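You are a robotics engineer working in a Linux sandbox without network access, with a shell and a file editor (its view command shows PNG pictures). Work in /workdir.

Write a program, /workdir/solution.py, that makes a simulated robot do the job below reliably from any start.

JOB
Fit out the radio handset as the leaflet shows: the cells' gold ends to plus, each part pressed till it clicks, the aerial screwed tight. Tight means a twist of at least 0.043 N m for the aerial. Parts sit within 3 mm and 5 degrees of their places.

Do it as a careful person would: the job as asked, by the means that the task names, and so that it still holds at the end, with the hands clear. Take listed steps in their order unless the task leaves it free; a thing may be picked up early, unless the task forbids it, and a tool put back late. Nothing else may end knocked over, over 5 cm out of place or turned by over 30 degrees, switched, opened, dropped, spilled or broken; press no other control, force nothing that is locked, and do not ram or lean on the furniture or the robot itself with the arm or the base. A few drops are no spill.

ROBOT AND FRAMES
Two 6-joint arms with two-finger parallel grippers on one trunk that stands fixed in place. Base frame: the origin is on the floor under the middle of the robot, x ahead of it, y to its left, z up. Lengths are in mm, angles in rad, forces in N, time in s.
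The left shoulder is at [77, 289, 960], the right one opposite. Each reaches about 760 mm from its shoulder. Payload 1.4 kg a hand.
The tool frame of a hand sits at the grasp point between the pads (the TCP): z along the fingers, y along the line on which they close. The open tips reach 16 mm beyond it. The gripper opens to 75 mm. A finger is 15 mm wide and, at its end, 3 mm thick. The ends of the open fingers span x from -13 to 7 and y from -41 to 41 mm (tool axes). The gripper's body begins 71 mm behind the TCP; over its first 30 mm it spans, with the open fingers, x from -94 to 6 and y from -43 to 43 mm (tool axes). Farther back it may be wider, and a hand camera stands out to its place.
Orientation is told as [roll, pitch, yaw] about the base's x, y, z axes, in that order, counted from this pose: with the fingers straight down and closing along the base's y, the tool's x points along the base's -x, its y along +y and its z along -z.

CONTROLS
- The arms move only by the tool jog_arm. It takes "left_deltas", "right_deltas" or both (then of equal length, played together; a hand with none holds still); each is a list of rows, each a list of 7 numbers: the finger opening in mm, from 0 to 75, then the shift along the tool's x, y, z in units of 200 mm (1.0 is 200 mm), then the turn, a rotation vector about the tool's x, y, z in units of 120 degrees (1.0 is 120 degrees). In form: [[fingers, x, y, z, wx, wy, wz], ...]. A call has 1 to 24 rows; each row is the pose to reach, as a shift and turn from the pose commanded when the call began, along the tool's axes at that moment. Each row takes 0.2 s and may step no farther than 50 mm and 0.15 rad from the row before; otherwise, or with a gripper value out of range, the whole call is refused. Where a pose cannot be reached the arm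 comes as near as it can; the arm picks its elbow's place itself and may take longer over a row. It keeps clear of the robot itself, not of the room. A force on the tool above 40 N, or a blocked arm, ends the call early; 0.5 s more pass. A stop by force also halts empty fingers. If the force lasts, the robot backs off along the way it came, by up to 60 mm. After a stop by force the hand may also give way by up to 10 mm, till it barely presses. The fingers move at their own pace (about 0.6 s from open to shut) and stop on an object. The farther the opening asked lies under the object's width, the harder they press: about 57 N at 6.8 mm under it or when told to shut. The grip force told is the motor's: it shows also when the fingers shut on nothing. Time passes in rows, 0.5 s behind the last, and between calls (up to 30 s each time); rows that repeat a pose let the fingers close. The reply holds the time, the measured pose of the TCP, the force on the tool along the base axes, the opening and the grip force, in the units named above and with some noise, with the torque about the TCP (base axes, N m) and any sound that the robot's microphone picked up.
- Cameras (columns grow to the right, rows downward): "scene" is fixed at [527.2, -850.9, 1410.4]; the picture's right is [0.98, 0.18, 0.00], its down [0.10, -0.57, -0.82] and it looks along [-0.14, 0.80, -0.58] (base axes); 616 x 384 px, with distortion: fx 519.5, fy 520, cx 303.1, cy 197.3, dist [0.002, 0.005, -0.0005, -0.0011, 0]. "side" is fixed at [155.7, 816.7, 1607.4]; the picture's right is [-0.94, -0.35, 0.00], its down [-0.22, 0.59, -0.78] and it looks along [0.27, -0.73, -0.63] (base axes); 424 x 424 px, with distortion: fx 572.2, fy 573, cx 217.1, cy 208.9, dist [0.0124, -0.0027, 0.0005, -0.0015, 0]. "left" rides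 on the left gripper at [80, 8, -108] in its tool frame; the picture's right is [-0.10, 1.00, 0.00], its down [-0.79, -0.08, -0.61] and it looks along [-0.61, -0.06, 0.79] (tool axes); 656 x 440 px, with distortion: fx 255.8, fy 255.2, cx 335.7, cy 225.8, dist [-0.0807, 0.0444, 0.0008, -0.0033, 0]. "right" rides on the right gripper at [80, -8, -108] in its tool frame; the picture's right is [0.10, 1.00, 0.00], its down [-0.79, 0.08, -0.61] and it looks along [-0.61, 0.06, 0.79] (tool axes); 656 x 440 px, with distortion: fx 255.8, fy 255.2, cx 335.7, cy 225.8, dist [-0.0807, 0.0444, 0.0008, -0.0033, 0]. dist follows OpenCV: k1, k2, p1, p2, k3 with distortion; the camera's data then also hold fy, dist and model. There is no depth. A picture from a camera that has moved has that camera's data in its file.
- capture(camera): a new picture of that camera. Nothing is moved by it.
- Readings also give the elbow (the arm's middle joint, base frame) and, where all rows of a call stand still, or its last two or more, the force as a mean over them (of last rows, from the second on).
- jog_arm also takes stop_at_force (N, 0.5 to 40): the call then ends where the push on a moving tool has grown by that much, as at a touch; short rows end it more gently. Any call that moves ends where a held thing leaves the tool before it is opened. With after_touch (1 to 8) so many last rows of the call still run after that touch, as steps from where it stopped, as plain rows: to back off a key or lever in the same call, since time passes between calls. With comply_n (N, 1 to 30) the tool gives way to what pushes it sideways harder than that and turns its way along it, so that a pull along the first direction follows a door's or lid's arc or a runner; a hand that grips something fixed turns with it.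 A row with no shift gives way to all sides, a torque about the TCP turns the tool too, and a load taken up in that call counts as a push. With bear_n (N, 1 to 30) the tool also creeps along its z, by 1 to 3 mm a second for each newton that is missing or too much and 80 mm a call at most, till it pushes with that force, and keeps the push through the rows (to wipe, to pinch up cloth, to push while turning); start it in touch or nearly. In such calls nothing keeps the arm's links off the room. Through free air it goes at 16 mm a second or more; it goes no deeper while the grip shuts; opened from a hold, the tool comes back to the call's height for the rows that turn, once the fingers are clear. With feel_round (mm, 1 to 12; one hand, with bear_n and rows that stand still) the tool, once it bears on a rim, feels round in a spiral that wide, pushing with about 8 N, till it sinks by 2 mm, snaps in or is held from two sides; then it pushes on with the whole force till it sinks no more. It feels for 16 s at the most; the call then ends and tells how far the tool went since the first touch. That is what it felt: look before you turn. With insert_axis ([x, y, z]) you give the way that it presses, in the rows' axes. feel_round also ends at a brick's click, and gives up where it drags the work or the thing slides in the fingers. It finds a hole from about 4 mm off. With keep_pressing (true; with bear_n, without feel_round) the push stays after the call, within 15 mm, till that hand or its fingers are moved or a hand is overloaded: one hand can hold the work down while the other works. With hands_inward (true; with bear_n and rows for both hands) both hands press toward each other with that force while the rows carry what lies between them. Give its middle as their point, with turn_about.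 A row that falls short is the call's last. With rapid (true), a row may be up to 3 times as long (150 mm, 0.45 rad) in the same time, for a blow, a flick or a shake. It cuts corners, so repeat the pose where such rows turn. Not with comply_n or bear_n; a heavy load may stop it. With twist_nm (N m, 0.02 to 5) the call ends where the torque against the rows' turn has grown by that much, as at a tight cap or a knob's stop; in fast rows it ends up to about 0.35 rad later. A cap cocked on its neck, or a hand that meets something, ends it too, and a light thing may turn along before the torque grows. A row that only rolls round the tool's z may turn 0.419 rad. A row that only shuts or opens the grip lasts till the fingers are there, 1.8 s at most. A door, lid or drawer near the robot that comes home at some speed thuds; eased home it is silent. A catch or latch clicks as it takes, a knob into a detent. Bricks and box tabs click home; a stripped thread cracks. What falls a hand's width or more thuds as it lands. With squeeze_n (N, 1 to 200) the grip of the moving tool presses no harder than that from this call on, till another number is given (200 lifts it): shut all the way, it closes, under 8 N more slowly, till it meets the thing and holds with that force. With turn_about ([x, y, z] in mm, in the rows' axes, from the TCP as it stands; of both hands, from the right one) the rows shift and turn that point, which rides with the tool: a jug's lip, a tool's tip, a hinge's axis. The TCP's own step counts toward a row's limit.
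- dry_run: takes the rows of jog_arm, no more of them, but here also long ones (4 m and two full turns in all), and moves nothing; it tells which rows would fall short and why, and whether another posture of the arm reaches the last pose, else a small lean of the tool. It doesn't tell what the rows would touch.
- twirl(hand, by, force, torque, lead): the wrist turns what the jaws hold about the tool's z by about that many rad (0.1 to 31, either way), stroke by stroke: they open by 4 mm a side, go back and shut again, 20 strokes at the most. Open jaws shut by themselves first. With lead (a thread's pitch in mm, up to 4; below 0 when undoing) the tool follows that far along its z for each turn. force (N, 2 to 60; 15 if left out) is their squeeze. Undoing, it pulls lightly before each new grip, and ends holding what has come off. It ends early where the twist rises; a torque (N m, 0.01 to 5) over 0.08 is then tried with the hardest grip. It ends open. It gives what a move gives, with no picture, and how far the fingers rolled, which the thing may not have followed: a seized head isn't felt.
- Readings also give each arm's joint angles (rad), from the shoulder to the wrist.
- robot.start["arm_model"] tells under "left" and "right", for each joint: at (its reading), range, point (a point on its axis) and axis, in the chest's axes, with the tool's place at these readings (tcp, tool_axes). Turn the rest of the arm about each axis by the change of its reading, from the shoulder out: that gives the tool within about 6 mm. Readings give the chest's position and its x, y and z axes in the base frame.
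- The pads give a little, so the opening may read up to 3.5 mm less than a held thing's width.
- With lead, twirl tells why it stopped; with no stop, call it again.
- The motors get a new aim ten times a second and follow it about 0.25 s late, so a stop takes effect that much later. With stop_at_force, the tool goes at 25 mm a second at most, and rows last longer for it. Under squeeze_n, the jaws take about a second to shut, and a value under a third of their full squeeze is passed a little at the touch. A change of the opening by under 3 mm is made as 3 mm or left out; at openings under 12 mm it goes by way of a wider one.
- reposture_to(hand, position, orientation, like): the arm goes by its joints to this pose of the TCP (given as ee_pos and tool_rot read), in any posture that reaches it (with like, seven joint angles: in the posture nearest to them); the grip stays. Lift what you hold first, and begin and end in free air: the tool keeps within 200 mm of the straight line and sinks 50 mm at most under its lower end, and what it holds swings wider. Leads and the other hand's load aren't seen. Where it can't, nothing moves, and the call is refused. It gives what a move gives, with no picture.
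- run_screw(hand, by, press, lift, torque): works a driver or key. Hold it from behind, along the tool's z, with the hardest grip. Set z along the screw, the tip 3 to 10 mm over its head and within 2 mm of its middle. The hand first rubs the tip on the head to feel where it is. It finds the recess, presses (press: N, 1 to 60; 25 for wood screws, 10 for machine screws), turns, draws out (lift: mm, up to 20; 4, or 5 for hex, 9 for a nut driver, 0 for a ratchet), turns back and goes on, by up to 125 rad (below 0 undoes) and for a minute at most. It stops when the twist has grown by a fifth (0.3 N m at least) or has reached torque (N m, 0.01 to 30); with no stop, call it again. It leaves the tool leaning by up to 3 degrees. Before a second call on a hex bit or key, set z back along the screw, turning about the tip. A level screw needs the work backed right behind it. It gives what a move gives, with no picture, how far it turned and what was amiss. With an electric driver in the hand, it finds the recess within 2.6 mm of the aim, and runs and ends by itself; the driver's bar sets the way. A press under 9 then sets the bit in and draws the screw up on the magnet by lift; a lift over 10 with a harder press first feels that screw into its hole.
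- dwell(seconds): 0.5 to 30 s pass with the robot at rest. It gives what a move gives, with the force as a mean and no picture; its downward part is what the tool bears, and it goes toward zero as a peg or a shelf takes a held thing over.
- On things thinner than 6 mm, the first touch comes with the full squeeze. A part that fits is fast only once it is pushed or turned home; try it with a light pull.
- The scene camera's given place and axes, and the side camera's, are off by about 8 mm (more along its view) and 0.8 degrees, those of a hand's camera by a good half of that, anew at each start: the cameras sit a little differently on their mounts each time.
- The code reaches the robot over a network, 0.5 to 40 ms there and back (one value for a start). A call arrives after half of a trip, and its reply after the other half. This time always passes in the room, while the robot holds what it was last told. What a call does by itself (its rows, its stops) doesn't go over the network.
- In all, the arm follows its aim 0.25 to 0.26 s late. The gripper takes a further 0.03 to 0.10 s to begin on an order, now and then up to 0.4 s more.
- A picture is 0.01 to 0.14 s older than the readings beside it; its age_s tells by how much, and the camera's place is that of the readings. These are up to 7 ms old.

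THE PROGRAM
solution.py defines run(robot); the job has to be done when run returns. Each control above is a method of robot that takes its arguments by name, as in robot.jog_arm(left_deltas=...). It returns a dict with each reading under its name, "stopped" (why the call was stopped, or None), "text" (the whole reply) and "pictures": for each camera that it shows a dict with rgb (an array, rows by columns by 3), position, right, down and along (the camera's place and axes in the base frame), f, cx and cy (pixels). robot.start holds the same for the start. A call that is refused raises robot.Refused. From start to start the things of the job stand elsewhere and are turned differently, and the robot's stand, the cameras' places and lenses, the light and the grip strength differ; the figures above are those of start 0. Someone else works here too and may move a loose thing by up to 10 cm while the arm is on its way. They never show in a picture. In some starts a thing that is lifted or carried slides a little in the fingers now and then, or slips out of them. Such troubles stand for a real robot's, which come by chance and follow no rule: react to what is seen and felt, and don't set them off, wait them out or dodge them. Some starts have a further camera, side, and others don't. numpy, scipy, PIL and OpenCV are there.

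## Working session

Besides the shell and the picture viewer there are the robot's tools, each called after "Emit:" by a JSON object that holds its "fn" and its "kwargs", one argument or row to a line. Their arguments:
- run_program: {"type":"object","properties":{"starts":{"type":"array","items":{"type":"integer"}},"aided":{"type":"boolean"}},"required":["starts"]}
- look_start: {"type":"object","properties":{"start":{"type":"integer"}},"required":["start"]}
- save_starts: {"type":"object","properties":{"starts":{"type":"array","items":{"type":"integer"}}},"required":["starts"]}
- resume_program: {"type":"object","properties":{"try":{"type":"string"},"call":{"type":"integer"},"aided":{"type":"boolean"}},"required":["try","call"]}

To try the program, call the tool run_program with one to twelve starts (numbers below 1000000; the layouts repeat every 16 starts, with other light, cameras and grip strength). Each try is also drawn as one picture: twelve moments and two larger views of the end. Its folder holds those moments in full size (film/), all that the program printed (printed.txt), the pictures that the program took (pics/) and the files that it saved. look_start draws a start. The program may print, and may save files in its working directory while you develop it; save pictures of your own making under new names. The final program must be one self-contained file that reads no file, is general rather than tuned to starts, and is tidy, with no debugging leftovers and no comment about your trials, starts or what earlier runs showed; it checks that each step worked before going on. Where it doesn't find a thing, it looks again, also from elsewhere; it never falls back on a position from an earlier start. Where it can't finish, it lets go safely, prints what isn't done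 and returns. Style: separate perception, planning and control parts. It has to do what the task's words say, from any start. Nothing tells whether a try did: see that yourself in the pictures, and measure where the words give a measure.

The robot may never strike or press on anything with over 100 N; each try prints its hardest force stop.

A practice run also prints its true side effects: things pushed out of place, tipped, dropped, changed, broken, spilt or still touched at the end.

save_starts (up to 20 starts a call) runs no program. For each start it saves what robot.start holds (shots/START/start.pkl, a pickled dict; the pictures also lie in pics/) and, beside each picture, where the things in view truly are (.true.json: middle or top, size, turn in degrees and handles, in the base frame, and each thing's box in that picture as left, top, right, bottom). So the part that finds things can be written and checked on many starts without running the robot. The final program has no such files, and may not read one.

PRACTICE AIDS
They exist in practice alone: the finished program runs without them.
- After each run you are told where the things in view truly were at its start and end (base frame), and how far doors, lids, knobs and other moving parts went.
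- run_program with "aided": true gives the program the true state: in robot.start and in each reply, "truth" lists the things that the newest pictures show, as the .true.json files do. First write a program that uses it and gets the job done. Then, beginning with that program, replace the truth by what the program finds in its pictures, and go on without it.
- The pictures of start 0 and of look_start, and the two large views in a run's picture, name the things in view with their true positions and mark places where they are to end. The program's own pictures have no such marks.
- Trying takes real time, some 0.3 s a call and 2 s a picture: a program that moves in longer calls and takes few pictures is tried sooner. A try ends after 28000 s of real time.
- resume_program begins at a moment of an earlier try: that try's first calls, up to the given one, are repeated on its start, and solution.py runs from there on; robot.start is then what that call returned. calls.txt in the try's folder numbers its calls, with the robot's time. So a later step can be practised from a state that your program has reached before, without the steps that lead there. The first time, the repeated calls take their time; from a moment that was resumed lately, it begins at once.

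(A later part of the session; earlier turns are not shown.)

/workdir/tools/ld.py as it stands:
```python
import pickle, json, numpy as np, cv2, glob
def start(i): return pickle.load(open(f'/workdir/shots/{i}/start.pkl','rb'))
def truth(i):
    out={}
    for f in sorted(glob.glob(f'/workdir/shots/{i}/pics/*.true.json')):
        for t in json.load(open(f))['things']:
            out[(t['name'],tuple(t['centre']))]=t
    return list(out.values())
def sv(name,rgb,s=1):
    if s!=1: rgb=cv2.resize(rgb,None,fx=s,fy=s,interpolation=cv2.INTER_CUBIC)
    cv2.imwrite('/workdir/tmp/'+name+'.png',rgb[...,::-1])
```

View /workdir/tmp/scene0.png

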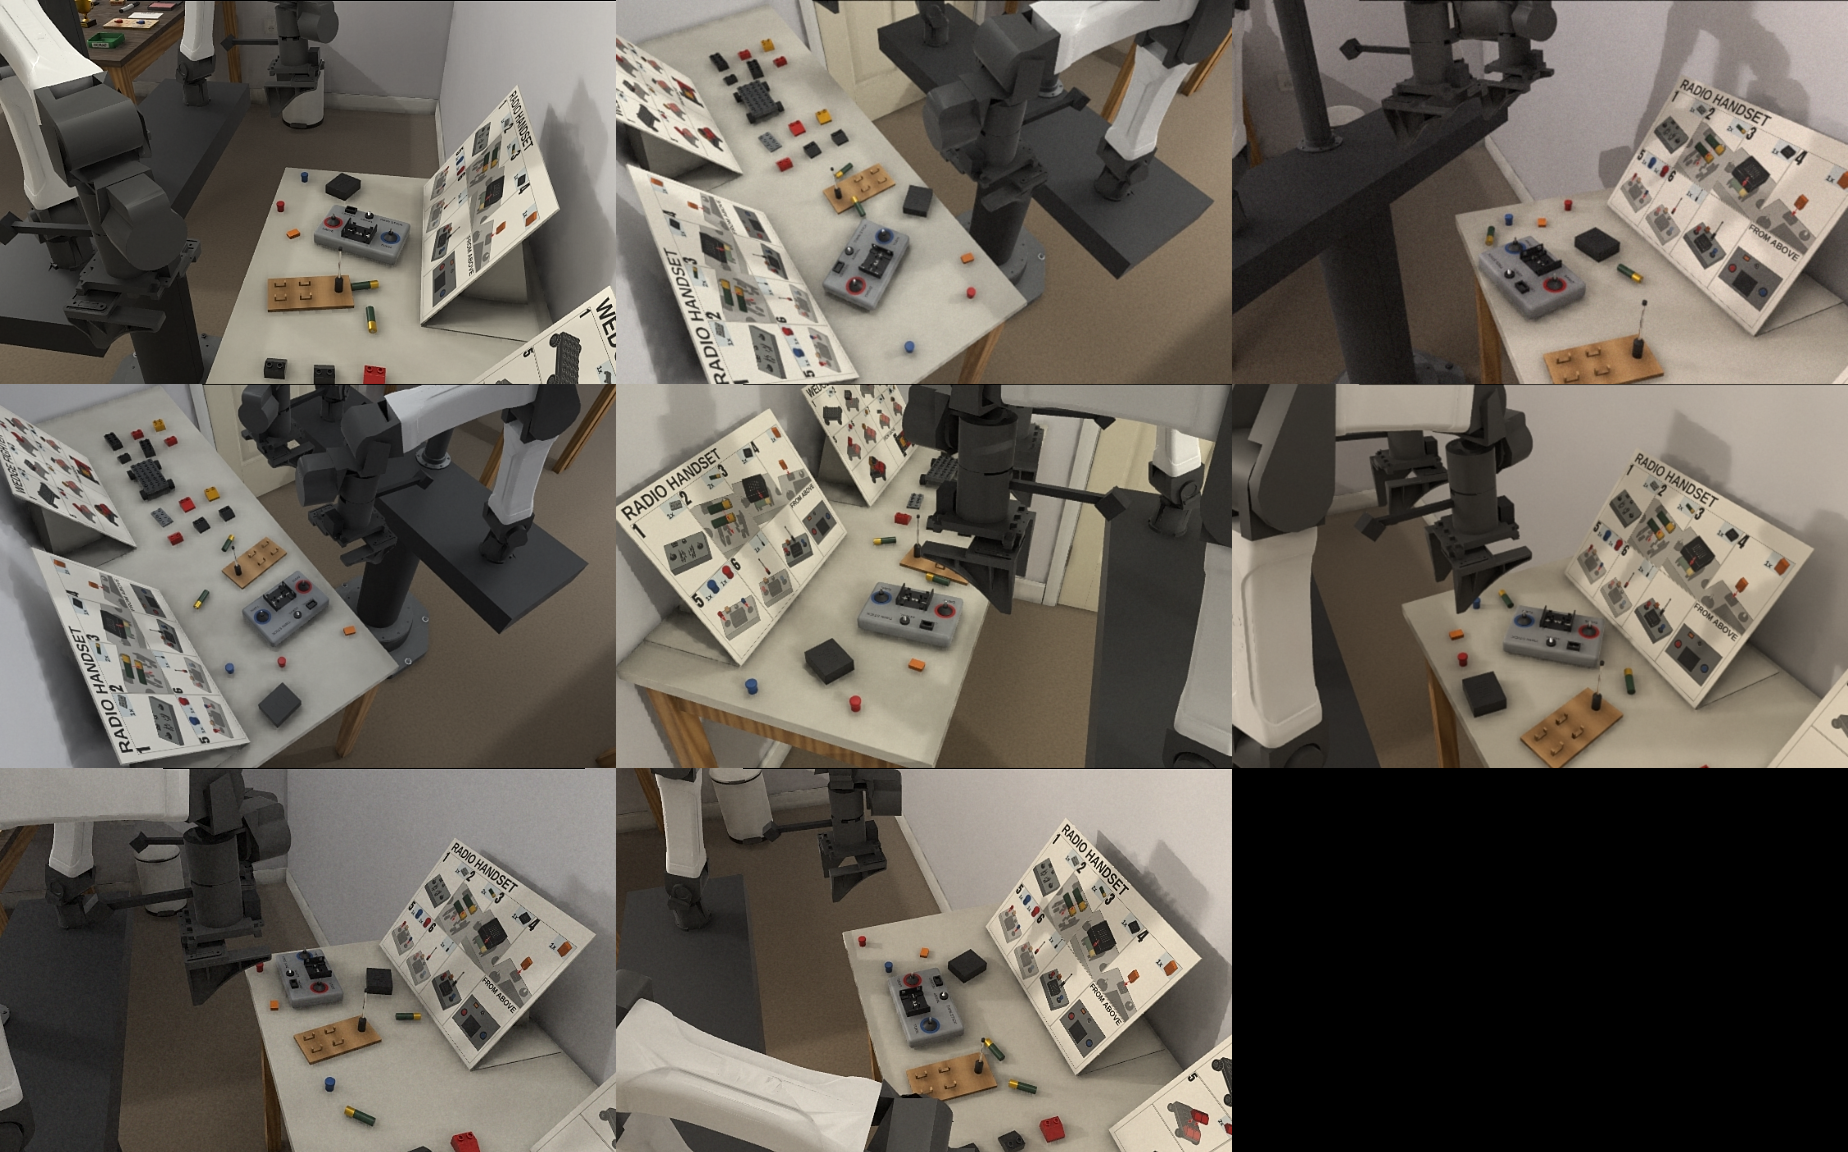

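View /workdir/tmp/scene1.png

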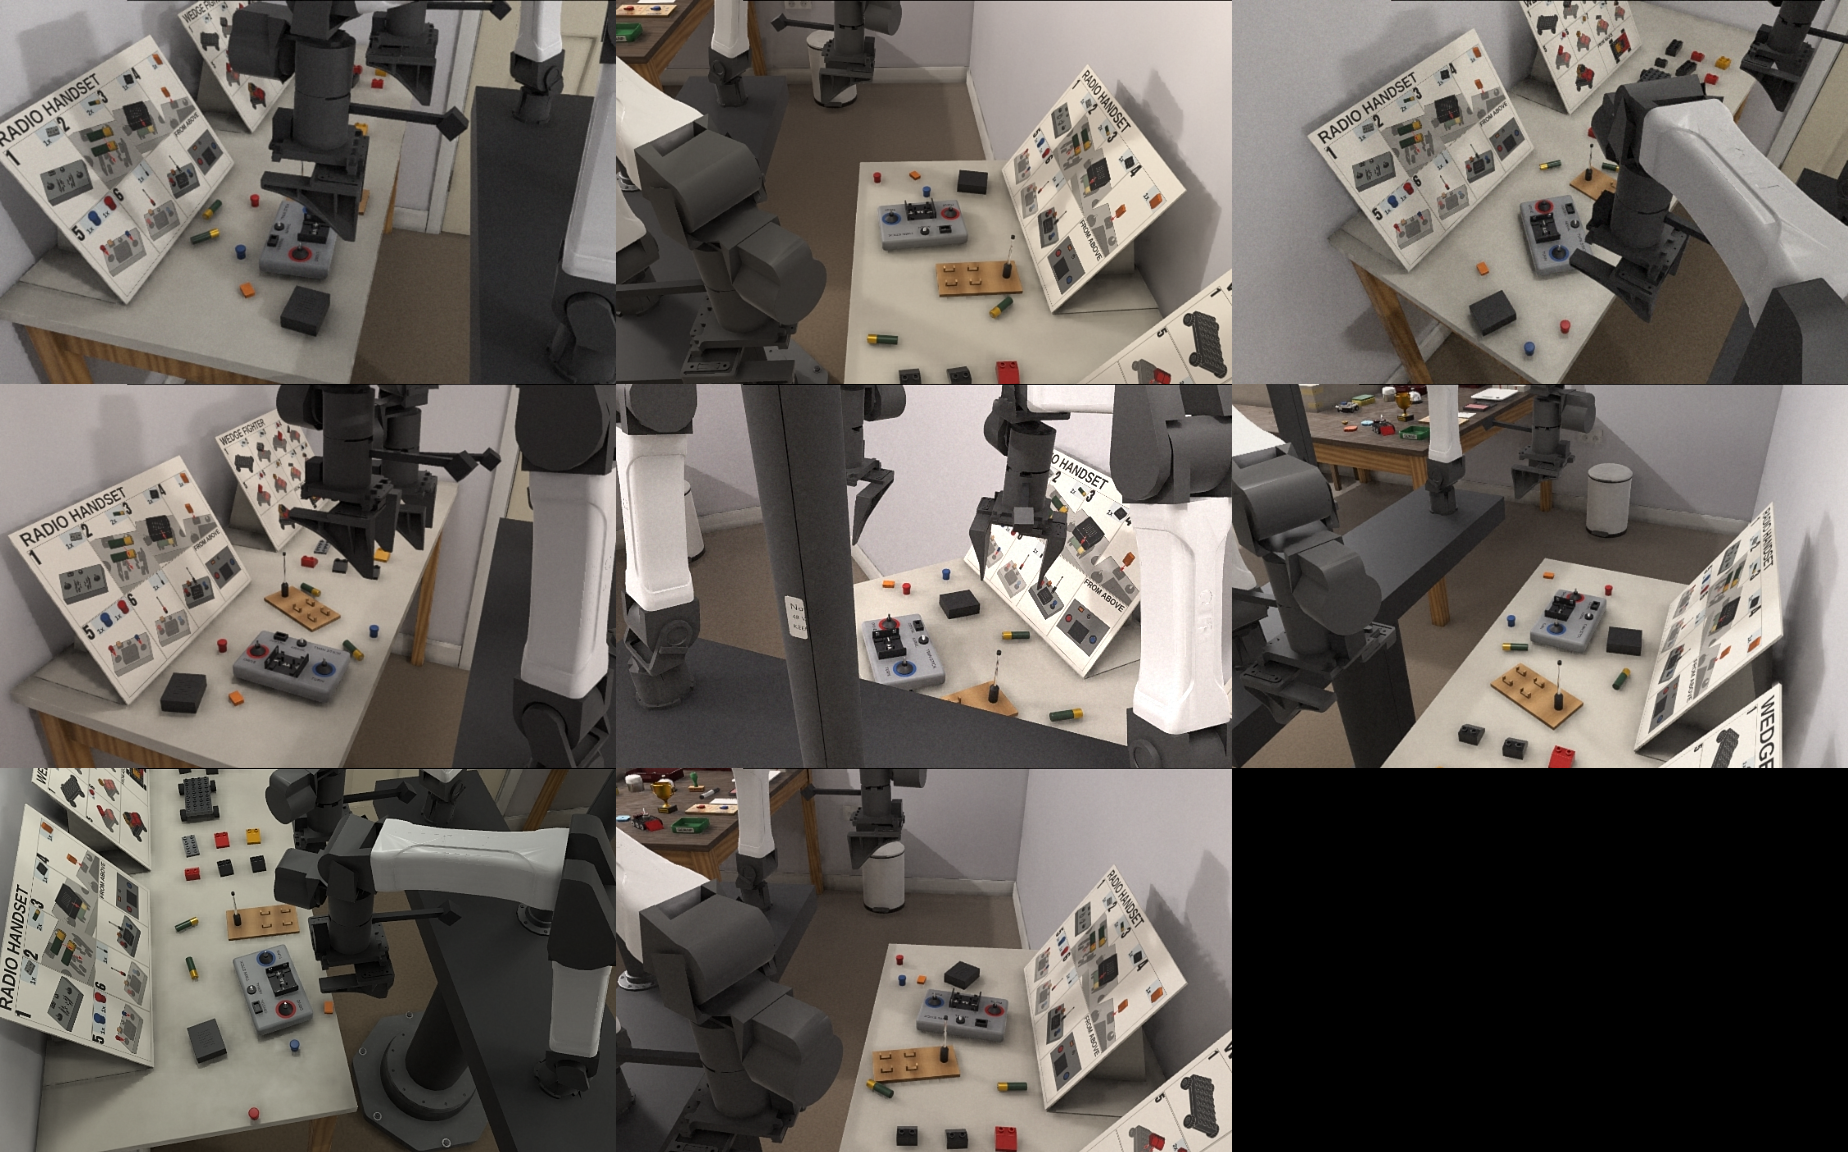

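```bash
cd /workdir; cat > tools/base0.py <<'E'
import numpy as np, cv2, pickle, os
from scipy.spatial.transform import Rotation as Rot
R0=np.diag([-1.,1,-1])
def rpy(r,p,y): return Rot.from_euler('xyz',[r,p,y]).as_matrix()@R0
class Arm:
    def __init__(s,robot,side):
        s.robot,s.side=robot,side; s.r=robot.start
        s.p,s.R=s.meas(); s.w=s.r[side+'_width']
    def meas(s): return np.array(s.r[s.side+'_ee_pos'],float), rpy(*s.r[s.side+'_tool_rot'])
    def go(s,p=None,R=None,w=None,step=40,astep=0.14,hold=0,**kw):
        p=s.p if p is None else np.array(p,float); R=s.R if R is None else R
        if w is not None: s.w=w
        rv=Rot.from_matrix(s.R.T@R).as_rotvec()
        n=int(max(1,np.ceil(np.linalg.norm(p-s.p)/step),np.ceil(np.linalg.norm(rv)/astep)))
        poses=[(s.p+(p-s.p)*k/n, s.R@Rot.from_rotvec(rv*k/n).as_matrix()) for k in range(1,n+1)]+[(p,R)]*hold
        while poses:
            part,poses=poses[:20],poses[20:]
            rows=[[s.w,*(s.R.T@(a-s.p)/200),*(Rot.from_matrix(s.R.T@b).as_rotvec()/np.radians(120))] for a,b in part]
            s.r=s.robot.jog_arm(**{s.side+'_deltas':[[float(x) for x in r] for r in rows]},**kw)
            s.p,s.R=part[-1]
            if s.r['stopped']: print('STOP',s.r['stopped']); break
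        return s.r
def dump(name,obj): pickle.dump(obj,open(name+'.pkl','wb'))
E
cat tools/base0.py > solution.py; cat >> solution.py <<'E'
def run(robot):
    print(os.getcwd(), os.listdir('.'), [x for x in dir(robot) if x[0]!='_'])
    print(robot.start.get('truth'))
    L=Arm(robot,'left'); log=[]
    def shot():
        r=robot.capture(camera='left'); log.append((r,L.p,L.R)); print(r['text']); print('cmd',L.p, r.keys())
    r=L.go([450,0,950],rpy(0,0,0)); print(r['text'],r.keys(),r['pictures'].keys()); shot()
    for y in (100,0,-100):
        L.go([560,y,930],rpy(0,-0.5,0)); shot()
    for y in (-100,0,100):
        L.go([600,y,880],rpy(0,-0.5,0)); shot()
    L.go([500,0,950],rpy(0,0,0)); shot()
    for yaw in (0,0.8,1.5,-0.8,-1.5):
        L.go([512,-40,850],rpy(0,0,yaw)); shot()
    L.go([512,-40,900],rpy(0,0,0))
    L.go([560,-40,850],rpy(0,0.5,0)); shot()
    dump('log',log)
E
python3 - <<'E'
import sys; sys.path.insert(0,'/workdir/tools')
from ld import *
s=start(5); im=s['pictures']['scene']['rgb']; sv('a',im[50:330,320:600],4)
E
```

```text
(no output)
```

View /workdir/tmp/a.png

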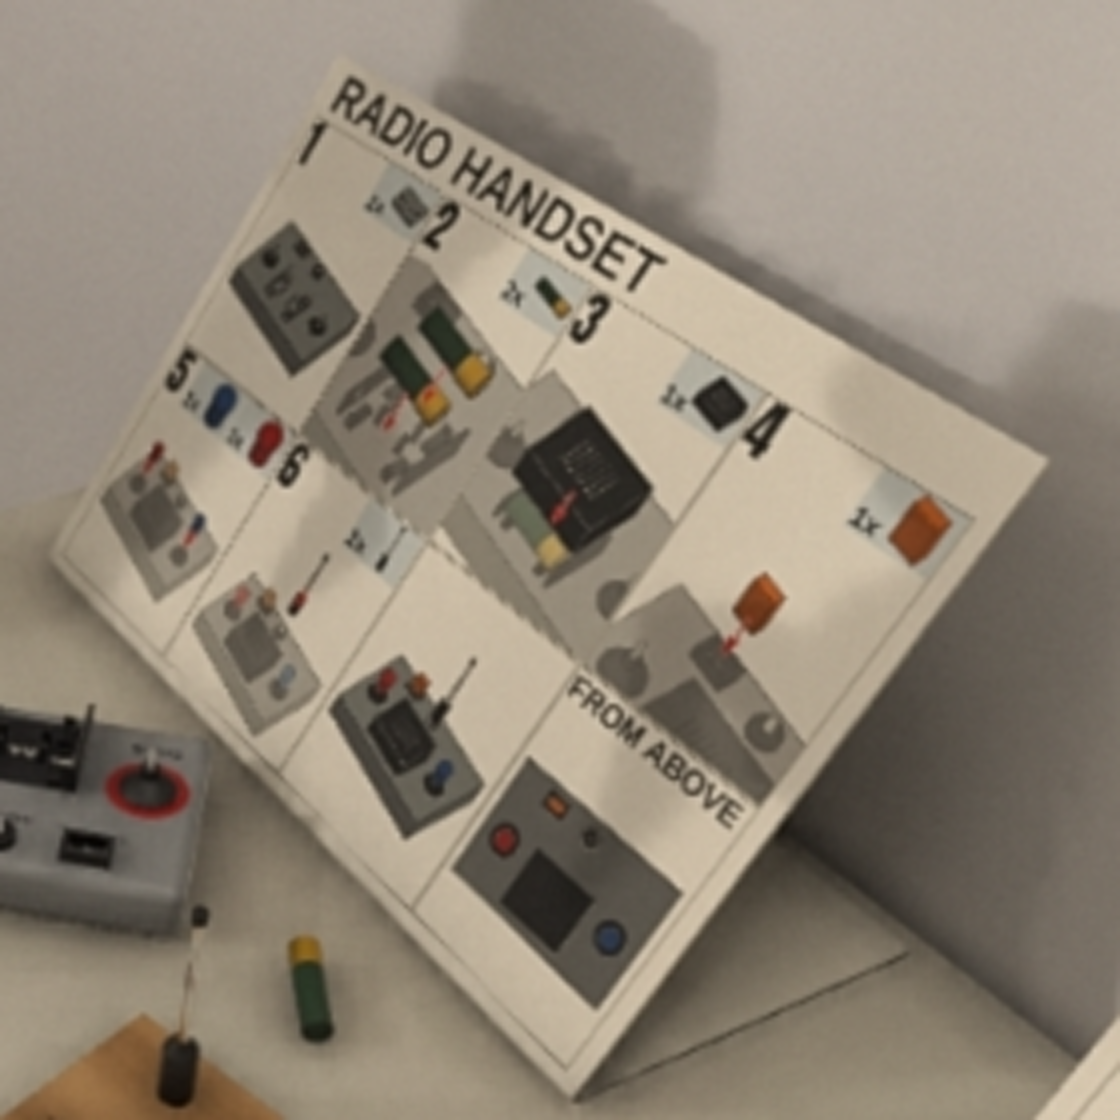

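Emit:
{"fn": "run_program", "kwargs": {
  "starts": [0],
  "aided": true
}}

```text
start 0: the program ran to its end; ended at 23 s after 29 calls; force stops 0; side effects: none; picture: runs/002_start0/film.png
truly, at the start (base frame, mm): radio handset middle [512.0, -40.0, 767.0], turned -15.0 degrees; green cell middle [528.0, -178.0, 747.0], turned 19.0 degrees; green cell middle [544.0, -258.0, 747.0], turned -81.0 degrees; cell cover middle [456.0, 128.0, 752.0], turned 62.0 degrees; crystal middle [372.0, -50.0, 744.0], turned 130.0 degrees; red stick knob middle [329.0, 32.0, 750.0], turned 69.0 degrees; blue stick knob middle [362.0, 156.0, 750.0], turned 93.0 degrees; aerial middle [482.0, -198.0, 798.0], turned -77.0 degrees; yellow two-by-two sloped brick middle [405.0, -465.0, 752.0], turned 87.0 degrees; black two-by-two sloped brick middle [405.0, -375.0, 752.0], turned 94.0 degrees; red two-by-two sloped brick middle [480.0, -465.0, 752.0], turned 92.0 degrees; toy wheel middle [485.0, -561.0, 754.0], turned to 0.0 degrees (shut 0.0, open 360.0); black two-by-two sloped brick middle [480.0, -375.0, 752.0], turned 97.0 degrees; dark grey wheeled base middle [525.0, -610.0, 758.0], turned -90.0 degrees; grey two-by-four building plate middle [555.0, -465.0, 745.0], turned -82.0 degrees; toy wheel middle [565.0, -561.0, 754.0], turned to 0.0 degrees (shut 0.0, open 360.0)
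truly, at the end (base frame, mm): radio handset middle [512.0, -40.0, 767.0], turned -15.0 degrees; green cell middle [528.0, -178.0, 747.0], turned 19.0 degrees; green cell middle [544.0, -258.0, 747.0], turned -81.0 degrees; cell cover middle [456.0, 128.0, 752.0], turned 62.0 degrees; crystal middle [372.0, -50.0, 744.0], turned 130.0 degrees; red stick knob middle [329.0, 32.0, 750.0], turned 69.0 degrees; blue stick knob middle [362.0, 156.0, 750.0], turned 93.0 degrees; aerial middle [482.0, -198.0, 798.0], turned -77.0 degrees; yellow two-by-two sloped brick middle [405.0, -465.0, 752.0], turned 87.0 degrees; black two-by-two sloped brick middle [405.0, -375.0, 752.0], turned 94.0 degrees; leaflet middle [728.0, -47.0, 873.0], turned -92.0 degrees; cell holder middle [431.0, -210.0, 750.0], turned -77.0 degrees; red two-by-two sloped brick middle [480.0, -465.0, 752.0], turned 92.0 degrees; toy wheel middle [485.0, -561.0, 754.0], turned to 0.0 degrees (shut 0.0, open 360.0); black two-by-two sloped brick middle [480.0, -375.0, 752.0], turned 97.0 degrees; dark grey wheeled base middle [525.0, -610.0, 758.0], turned -90.0 degrees
truly, parts that move: toy wheel turns from 0 (shut) to 360 (open) degrees: 0 at the start, 0 to 0 on the way, 0 at the end; toy wheel turns from 0 (shut) to 360 (open) degrees: 0 at the start, 0 to 0 on the way, 0 at the end; toy wheel turns from 0 (shut) to 360 (open) degrees: 0 at the start, 0 to 0 on the way, 0 at the end; toy wheel turns from 0 (shut) to 360 (open) degrees: 0 at the start, 0 to 0 on the way, 0 at the end
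torque: [0.02, -0.07, -0.03]
left_width: 75.0
left_grip_force: 0.0
left_joint angles: [0.59, 0.784, 0.0, 0.822, 1.511, 1.583, 0.578]
left_elbow: [231.0, 185.0, 1147.1]
left hand out of reach, approached as far as the arm can: row 4 (row 4: joint 4 at its end (1 is at the shoulder); short by 35.0 mm and 0.0 rad)
right_ee_pos: [246.4, -483.7, 962.5]
right_tool_rot: [-0.01, 0.007, -0.012]
right_force: [0.3, -0.3, -0.3]
right_wrist_torque: [0.02, 0.02, -0.03]
right_width: 75.0
right_grip_force: 0.1
right_joint angles: [-0.667, 0.089, 0.0, 1.803, 1.25, 1.583, -0.656]
right_elbow: [94.0, -326.9, 1223.1]
left joints allow a turn about the tool's z of: [0.175, -1.396]
chest position: [0.1, 0.1, 960.1]
chest axes: [[1.0, 0.0, 0.0], [0.0, 1.0, 0.0], [0.0, 0.0, 1.0]] dict_keys(['stopped', 'text', 'clock', 'left_ee_pos', 'left_tool_rot', 'left_force', 'left_wrist_torque', 'left_width', 'left_grip_force', 'left_joint angles', 'left_elbow', 'left hand out of reach, approached as far as the arm can', 'right_ee_pos', 'right_tool_rot', 'right_force', 'right_wrist_torque', 'right_width', 'right_grip_force', 'right_joint angles', 'right_elbow', "left joints allow a turn about the tool's z of", 'chest position', 'chest axes', 'truth', 'pictures']) dict_keys([])
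taken
cmd [450.   0. 950.] dict_keys(['stopped', 'text', 'taken', 'truth', 'pictures'])
taken
cmd [560. 100. 930.] dict_keys(['stopped', 'text', 'taken', 'truth', 'pictures'])
taken
cmd [560.   0. 930.] dict_keys(['stopped', 'text', 'taken', 'truth', 'pictures'])
taken
cmd [ 560. -100.  930.] dict_keys(['stopped', 'text', 'taken', 'truth', 'pictures'])
taken
cmd [ 600. -100.  880.] dict_keys(['stopped', 'text', 'taken', 'truth', 'pictures'])
taken
cmd [600.   0. 880.] dict_keys(['stopped', 'text', 'taken', 'truth', 'pictures'])
taken
cmd [600. 100. 880.] dict_keys(['stopped', 'text', 'taken', 'truth', 'pictures'])
taken
cmd [500.   0. 950.] dict_keys(['stopped', 'text', 'taken', 'truth', 'pictures'])
taken
cmd [512. -40. 850.] dict_keys(['stopped', 'text', 'taken', 'truth', 'pictures'])
taken
cmd [512. -40. 850.] dict_keys(['stopped', 'text', 'taken', 'truth', 'pictures'])
taken
cmd [512. -40. 850.] dict_keys(['stopped', 'text', 'taken', 'truth', 'pictures'])
taken
cmd [512. -40. 850.] dict_keys(['stopped', 'text', 'taken', 'truth', 'pictures'])
taken
cmd [512. -40. 850.] dict_keys(['stopped', 'text', 'taken', 'truth', 'pictures'])
taken
cmd [560. -40. 850.] dict_keys(['stopped', 'text', 'taken', 'truth', 'pictures'])
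```

```bash
cd /workdir; ls runs/002_start0 runs/002_start0/*/; cat runs/002_start0/calls.txt | cut -c1-200; head -c 600 runs/002_start0/printed.txt; python3 - <<'E'
import sys; sys.path.insert(0,'/workdir/tools')
from ld import *
log=pickle.load(open('runs/002_start0/log.pkl','rb'))
ims=[r['pictures']['left']['rgb'] for r,_,_ in log]
for r,p,R in log: print(p, r['pictures']['left']['position'])
ims+= [ims[0]*0]*1
sv('a',np.vstack([np.hstack(ims[i:i+3]) for i in range(0,15,3)]))
E
```

```text
runs/002_start0:
calls.txt
film
film.png
log.pkl
pics
printed.txt
solution.py

runs/002_start0/film/:
00_0s.png
01_0s.png
02_5s.png
03_5s.png
04_11s.png
05_11s.png
06_18s.png
07_18s.png
08_23s.png
09_23s.png
10_23s.png
11_23s.png

runs/002_start0/pics/:
000_left.json
000_left.png
000_right.json
000_right.png
000_scene.json
000_scene.png
000_side.json
000_side.png
002_left.json
002_left.png
004_left.json
004_left.png
006_left.json
006_left.png
009_left.json
009_left.png
011_left.json
011_left.png
013_left.json
013_left.png
015_left.json
015_left.png
017_left.json
017_left.png
020_left.json
020_left.png
022_left.json
022_left.png
024_left.json
024_left.png
027_left.json
027_left.png
029_left.json
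029_left.png
033_left.json
033_left.png
1 1.4 s jog_arm
2 1.4 s capture
3 2.9 s jog_arm
4 2.9 s capture
5 4.1 s jog_arm
6 4.1 s capture
7 5.2 s jog_arm
8 5.3 s capture
9 6.0 s jog_arm
10 6.0 s capture
11 7.1 s jog_arm
12 7.2 s capture
13 8.3 s jog_arm
14 8.3 s capture
15 9.6 s jog_arm
16 9.7 s capture
17 10.8 s jog_arm
18 10.8 s capture
19 12.6 s jog_arm
20 12.6 s capture
21 14.1 s jog_arm
22 14.1 s capture
23 18.0 s jog_arm
24 18.1 s capture
25 19.8 s jog_arm
26 19.8 s capture
27 22.6 s jog_arm
28 23.3 s jog_arm
29 23.3 s capture
/workdir/runs/002_start0 ['.link', 'solution.py', 'printed.txt', 'pics'] ['Refused', 'start']
[{'name': 'radio handset', 'centre': [512.0, -40.0, 767.0], 'size': [170.0, 112.0, 54.0], 'yaw': -15.0, 'tilt': 0, 'foot_top_z': [740.0, 794.0]}, {'name': 'green cell', 'centre': [528.0, -178.0, 747.0], 'size': [50.0, 14.0, 14.0], 'yaw': 19.0, 'tilt': 0, 'foot_top_z': [740.0, 754.0]}, {'name': 'green cell', 'centre': [544.0, -258.0, 747.0], 'size': [50.0, 14.0, 14.0], 'yaw': -81.0, 'tilt': 76, 'foot_top_z': [739.0, 756.0]}, {'name': 'cell cover', 'centre': [456.0, 128.0, 752.0], 'size': [65.0, 54.0, 2[450.   0. 950.] [ 315.    56.8 1061.7]
[560. 100. 930.] [385.6 146.3 986.3]
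[560.   0. 930.] [382.9  52.1 991.2]
[ 560. -100.  930.] [379.6 -27.4 996.8]
[ 600. -100.  880.] [387.3 -24.2 978.1]
[600.   0. 880.] [390.1  71.5 963.4]
[600. 100. 880.] [396.  174.2 965.2]
[500.   0. 950.] [ 345.4   95.5 1073.7]
[512. -40. 850.] [365.  57. 985.]
[512. -40. 850.] [376.4  -3.6 964.9]
[512. -40. 850.] [424.4 -33.4 968.9]
[512. -40. 850.] [390.8 108.9 982.3]
[512. -40. 850.] [445.4 129.4 971.6]
[560. -40. 850.] [ 360.8   54.9 1030. ]
```

View /workdir/tmp/a.png

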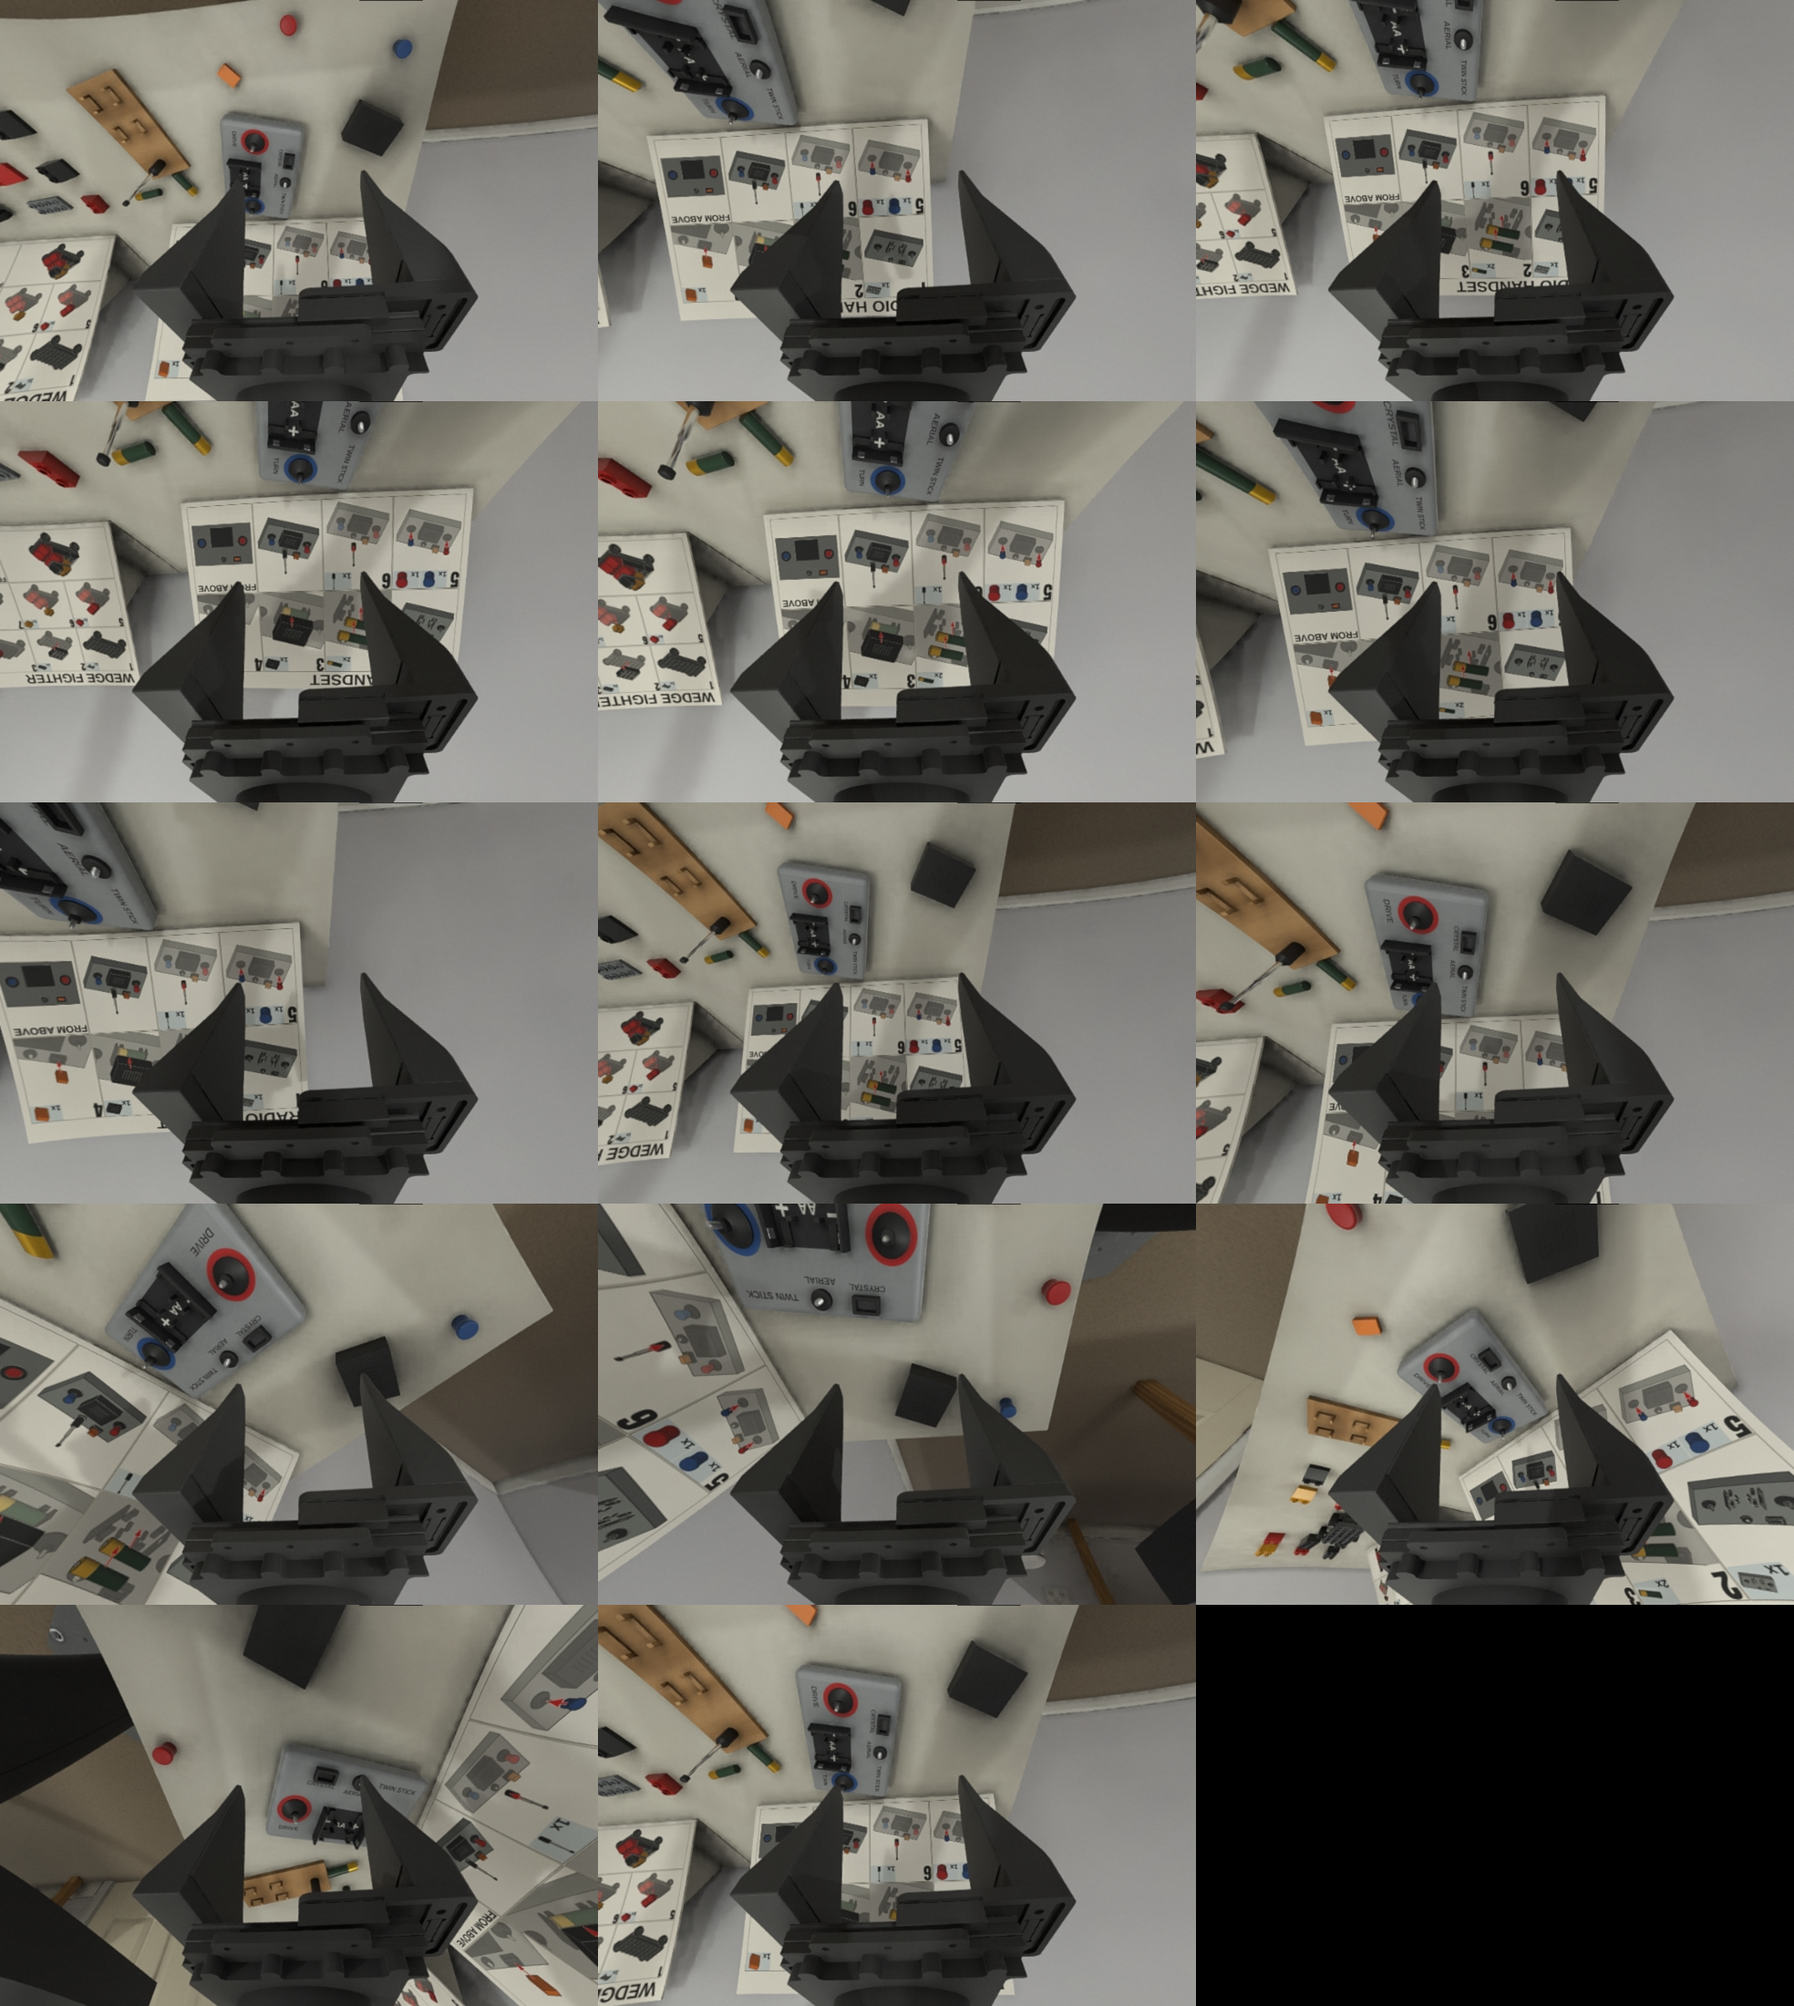

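```bash
cd /workdir; cat > /tmp/a.py <<'E'
import sys; sys.path.insert(0,'/workdir/tools')
from ld import *
from scipy.spatial.transform import Rotation as Rot
np.set_printoptions(precision=3,suppress=True,linewidth=150)
for i in (0,1,5):
  for side in ('left','right'):
    m=start(i)['arm_model'][side]
    # go to zero config
    pts=np.array(m['point']);ax=np.array(m['axis']);tcp=np.array(m['tcp']);T=np.array(m['tool_axes']).T
    tgt=[0,0,0,np.pi/2,0,np.pi/2,0]
    for j in range(7):
        if j==2: continue
        R=Rot.from_rotvec(ax[j]*(tgt[j]-m['at'][j])).as_matrix()
        c=pts[j].copy()
        pts[j+1:]=(pts[j+1:]-c)@R.T+c; ax[j+1:]=ax[j+1:]@R.T; tcp=R@(tcp-c)+c; T=R@T
    print(i,side); print(np.hstack([pts,ax])); print(tcp, T.T.ravel())
E
python3 /tmp/a.py; grep -n "joints allow\|out of reach" runs/002_start0/printed.txt
```

```text
0 left
[[ 60.    300.    -40.9     0.      0.     -1.   ]
 [ 79.997 299.989   0.     -0.      1.      0.   ]
 [ 79.997 299.989   0.      0.      0.      0.   ]
 [ 80.017 299.984 264.044  -0.      1.      0.   ]
 [325.006 299.995 323.99   -0.      1.      0.   ]
 [398.978 299.976 363.49    0.      0.      1.   ]
 [434.31  300.02  323.961  -1.     -0.     -0.   ]]
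[565.35  299.976 280.034] [-0.  0. -1. -0.  1.  0.  1.  0.  0.]
0 right
[[  60.    -300.     -40.9      0.       0.       1.   ]
 [  80.006 -300.029    0.       0.       1.       0.   ]
 [  80.006 -300.029    0.       0.       0.       0.   ]
 [  80.04  -299.974  264.048    0.       1.       0.   ]
 [ 325.009 -299.952  323.991    0.       1.       0.   ]
 [ 399.031 -300.023  363.462   -0.       0.      -1.   ]
 [ 434.311 -300.007  323.942    1.      -0.      -0.   ]]
[ 565.343 -300.08   280.011] [-0. -0. -1.  0.  1. -0.  1. -0. -0.]
1 left
[[ 60.    300.    -40.9     0.      0.     -1.   ]
 [ 80.026 300.029   0.      0.      1.      0.   ]
 [ 80.026 300.029   0.      0.      0.      0.   ]
 [ 80.024 299.953 264.019   0.      1.      0.   ]
 [325.016 300.007 324.003   0.      1.      0.   ]
 [399.085 300.012 363.445   0.     -0.      1.   ]
 [434.317 299.969 323.949  -1.     -0.      0.   ]]
[565.33  300.021 279.986] [-0.  0. -1. -0.  1.  0.  1.  0. -0.]
1 right
[[  60.    -300.     -40.9      0.       0.       1.   ]
 [  79.992 -299.96    -0.       0.       1.       0.   ]
 [  79.992 -299.96    -0.       0.       0.       0.   ]
 [  79.955 -299.956  264.003    0.       1.      -0.   ]
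 [ 324.984 -299.966  324.081    0.       1.      -0.   ]
 [ 398.999 -299.991  363.536    0.      -0.      -1.   ]
 [ 434.295 -299.984  324.125    1.       0.       0.   ]]
[ 565.327 -300.026  280.142] [ 0.  0. -1.  0.  1. -0.  1.  0.  0.]
5 left
[[ 60.    300.    -40.9     0.      0.     -1.   ]
 [ 79.97  299.966   0.     -0.      1.      0.   ]
 [ 79.97  299.966   0.      0.      0.      0.   ]
 [ 79.963 299.949 263.957  -0.      1.      0.   ]
 [324.987 299.945 323.986  -0.      1.      0.   ]
 [398.959 300.052 363.508   0.      0.      1.   ]
 [434.292 300.031 323.981  -1.     -0.     -0.   ]]
[565.244 300.06  280.002] [ 0. -0. -1.  0.  1. -0.  1.  0.  0.]
5 right
[[  60.    -300.     -40.9      0.       0.       1.   ]
 [  79.982 -299.948    0.      -0.       1.       0.   ]
 [  79.982 -299.948    0.       0.       0.       0.   ]
 [  80.027 -299.943  264.046   -0.       1.      -0.   ]
 [ 325.027 -299.991  324.025   -0.       1.      -0.   ]
 [ 399.07  -299.977  363.477   -0.      -0.      -1.   ]
 [ 434.372 -299.987  324.014    1.       0.      -0.   ]]
[ 565.379 -300.029  279.988] [-0. -0. -1. -0.  1. -0.  1.  0. -0.]
12:left hand out of reach, approached as far as the arm can: row 4 (row 4: joint 4 at its end (1 is at the shoulder); short by 35.0 mm and 0.0 rad)
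21:left joints allow a turn about the tool's z of: [0.175, -1.396]
23:chest axes: [[1.0, 0.0, 0.0], [0.0, 1.0, 0.0], [0.0, 0.0, 1.0]] dict_keys(['stopped', 'text', 'clock', 'left_ee_pos', 'left_tool_rot', 'left_force', 'left_wrist_torque', 'left_width', 'left_grip_force', 'left_joint angles', 'left_elbow', 'left hand out of reach, approached as far as the arm can', 'right_ee_pos', 'right_tool_rot', 'right_force', 'right_wrist_torque', 'right_width', 'right_grip_force', 'right_joint angles', 'right_elbow', "left joints allow a turn about the tool's z of", 'chest position', 'chest axes', 'truth', 'pictures']) dict_keys([])
```

```bash
cd /workdir; cat > tools/base1.py <<'E'
import numpy as np, cv2, pickle, os
from scipy.spatial.transform import Rotation as Rot
np.set_printoptions(precision=2,suppress=True,linewidth=170)
R0=np.diag([-1.,1,-1])
def rpy(r,p,y): return Rot.from_euler('xyz',[r,p,y]).as_matrix()@R0
def torpy(R): return Rot.from_matrix(R@R0).as_euler('xyz')
def rv(v): return Rot.from_rotvec(v).as_matrix()
def lg(R): return Rot.from_matrix(R).as_rotvec()
LO=np.array([-2.58,-1.535,0.035,-1.535,0.035,-2.059]);HI=np.array([3.01,2.059,3.054,1.535,3.106,2.059])
def ik(side,p,R):
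    sg=1 if side=='left' else -1
    x,z=R[:,0],R[:,2]
    w=np.asarray(p)-44*x-166.3*z-np.array([60,300*sg,960])
    az=np.arctan2(w[1],w[0]); e=np.array([np.cos(az),np.sin(az),0]); n=np.array([-e[1],e[0],0])
    pitch=np.arctan2(-z[2],z@e); u=np.cos(pitch)*e-np.sin(pitch)*np.array([0,0,1.])
    w4=w-74*u; r,h=w4@e-20,w4[2]; d=np.hypot(r,h); L1,L2=264,np.hypot(245,60)
    c=(d*d-L1*L1-L2*L2)/(2*L1*L2)
    if c>1: return None
    b=np.arccos(c); q1=np.arctan2(r,h)-np.arctan2(L2*np.sin(b),L1+L2*np.cos(b)); q3=b+np.arctan2(60,245)
    q4=pitch-(q1+q3-np.pi/2); yaw=np.arcsin(z@n)
    dn=np.cross(n,u)
    roll=np.arctan2(np.cross(dn,x)@z,dn@x)
    return np.array([-sg*az,q1,q3,q4,np.pi/2+sg*yaw,-sg*roll])
def ok(side,p,R,m=0.03):
    q=ik(side,p,R)
    return q is not None and (q>LO+m).all() and (q<HI-m).all() and q[2]>0.45
class Arm:
    def __init__(s,robot,side):
        s.robot,s.side=robot,side; s.r=robot.start
        s.p,s.R=s.meas(); s.w=s.r[side+'_width']
    def meas(s): return np.array(s.r[s.side+'_ee_pos'],float), rpy(*s.r[s.side+'_tool_rot'])
    def q(s): return np.delete(s.r[s.side+'_joint angles'],2)
    def go(s,p=None,R=None,w=None,step=40,astep=0.14,hold=0,**kw):
        p=s.p if p is None else np.array(p,float); R=s.R if R is None else R
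        if w is not None: s.w=w
        v=lg(s.R.T@R)
        n=int(max(1,np.ceil(np.linalg.norm(p-s.p)/step),np.ceil(np.linalg.norm(v)/astep)))
        poses=[(s.p+(p-s.p)*k/n, s.R@rv(v*k/n)) for k in range(1,n+1)]+[(p,R)]*hold
        if not all(ok(s.side,*a,m=0.0) for a in poses): print('UNREACH',p,[ik(s.side,*a) for a in poses if not ok(s.side,*a,m=0)][0]); return None
        while poses:
            part,poses=poses[:24],poses[24:]
            rows=[[s.w,*(s.R.T@(a-s.p)/200),*(lg(s.R.T@b)/np.radians(120))] for a,b in part]
            s.r=s.robot.jog_arm(**{s.side+'_deltas':[[float(x) for x in r] for r in rows]},**kw)
            s.p,s.R=part[-1]
            for k in s.r:
                if 'reach' in k: print(k,s.r[k])
            if s.r['stopped']: print('STOP',s.r['stopped']); break
        return s.r
    def jump(s,p,R):
        s.r=s.robot.reposture_to(hand=s.side,position=[float(x) for x in p],orientation=[float(x) for x in torpy(R)])
        s.p,s.R=np.array(p,float),R
        return s.r
def dump(name,obj): pickle.dump(obj,open(name+'.pkl','wb'))
E
cat > /tmp/a.py <<'E'
import sys; sys.path.insert(0,'/workdir/tools')
from ld import *
from base1 import *
for i in (0,1,5):
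  for side in ('left','right'):
    s=start(i); print(ik(side,s[side+'_ee_pos'],rpy(*s[side+'_tool_rot'])), s[side+'_joint angles'])
E
python3 /tmp/a.py; python3 -c "import mujoco; print(mujoco.__version__)"; python3 -m pip list 2>/dev/null | head -40
```

```text
[0.58 0.33 1.49 1.32 1.58 0.57] [0.581, 0.333, 0.0, 1.489, 1.318, 1.583, 0.569]
[-0.67  0.09  1.8   1.25  1.58 -0.66] [-0.667, 0.089, 0.0, 1.803, 1.25, 1.583, -0.656]
[0.18 0.11 1.6  1.43 1.57 0.18] [0.182, 0.108, 0.0, 1.599, 1.431, 1.571, 0.175]
[-0.35  0.12  1.64  1.39  1.58 -0.34] [-0.349, 0.124, 0.0, 1.641, 1.391, 1.585, -0.34]
[0.51 0.22 1.63 1.28 1.56 0.5 ] [0.511, 0.222, 0.0, 1.634, 1.281, 1.557, 0.504]
[0.52 0.23 1.59 1.29 1.58 0.51] [0.522, 0.234, 0.0, 1.595, 1.286, 1.578, 0.513]
3.10.0
```

```bash
cd /workdir; cat tools/base1.py > solution.py; cat >> solution.py <<'E'
def run(robot):
    T={t['name']:t for t in robot.start['truth']}
    L=Arm(robot,'left'); Rr=Arm(robot,'right'); log=[]
    Rr.go([280,-380,980],rpy(0,0,0))
    def shot(tag):
        r=robot.capture(camera='left'); log.append((tag,r,L.r,L.p,L.R))
        p,R=L.meas(); print(tag,'cmd',L.p,'err',p-L.p,np.degrees(lg(R@L.R.T)),L.q(),L.r['left_force'])
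    def view(tag,tgt,yaw,tilt,zmin,ang=22,dmin=70):
        R=rpy(0,-np.radians(tilt),np.radians(yaw))
        a=np.radians(37.6-ang); d=R@np.array([-np.sin(a),0,np.cos(a)])
        for dist in range(dmin,300,3):
            cam=np.array(tgt)-d*dist; p=cam-R@np.array([80,8,-108])
            if p[2]>zmin and cam[2]>zmin+15: break
        if not ok('left',p,R) or not ok('left',p+[0,0,40],R): print('skip',tag,yaw,tilt); return
        L.go(L.p+[0,0,40]) ; 
        if L.go(p+[0,0,40],R) is None: L.jump(p+[0,0,40],R)
        L.go(p,R,hold=2); shot((tag,yaw,tilt))
    h=np.array(T['radio handset']['centre']); h[2]=775
    L.go([400,200,900],rpy(0,0,0))
    for yaw in (-140,-100,-60,-20,20,60):
        for tilt in (-10,10,30):
            view('hs',h,yaw,tilt,828)
    for name in ('crystal','cell cover','blue stick knob'):
        for yaw in (-90,-30,40):
            view(name,T[name]['centre'],yaw,25,800 if name!='blue stick knob' else 815)
    dump('log',log)
E
```

```text
(no output)
```

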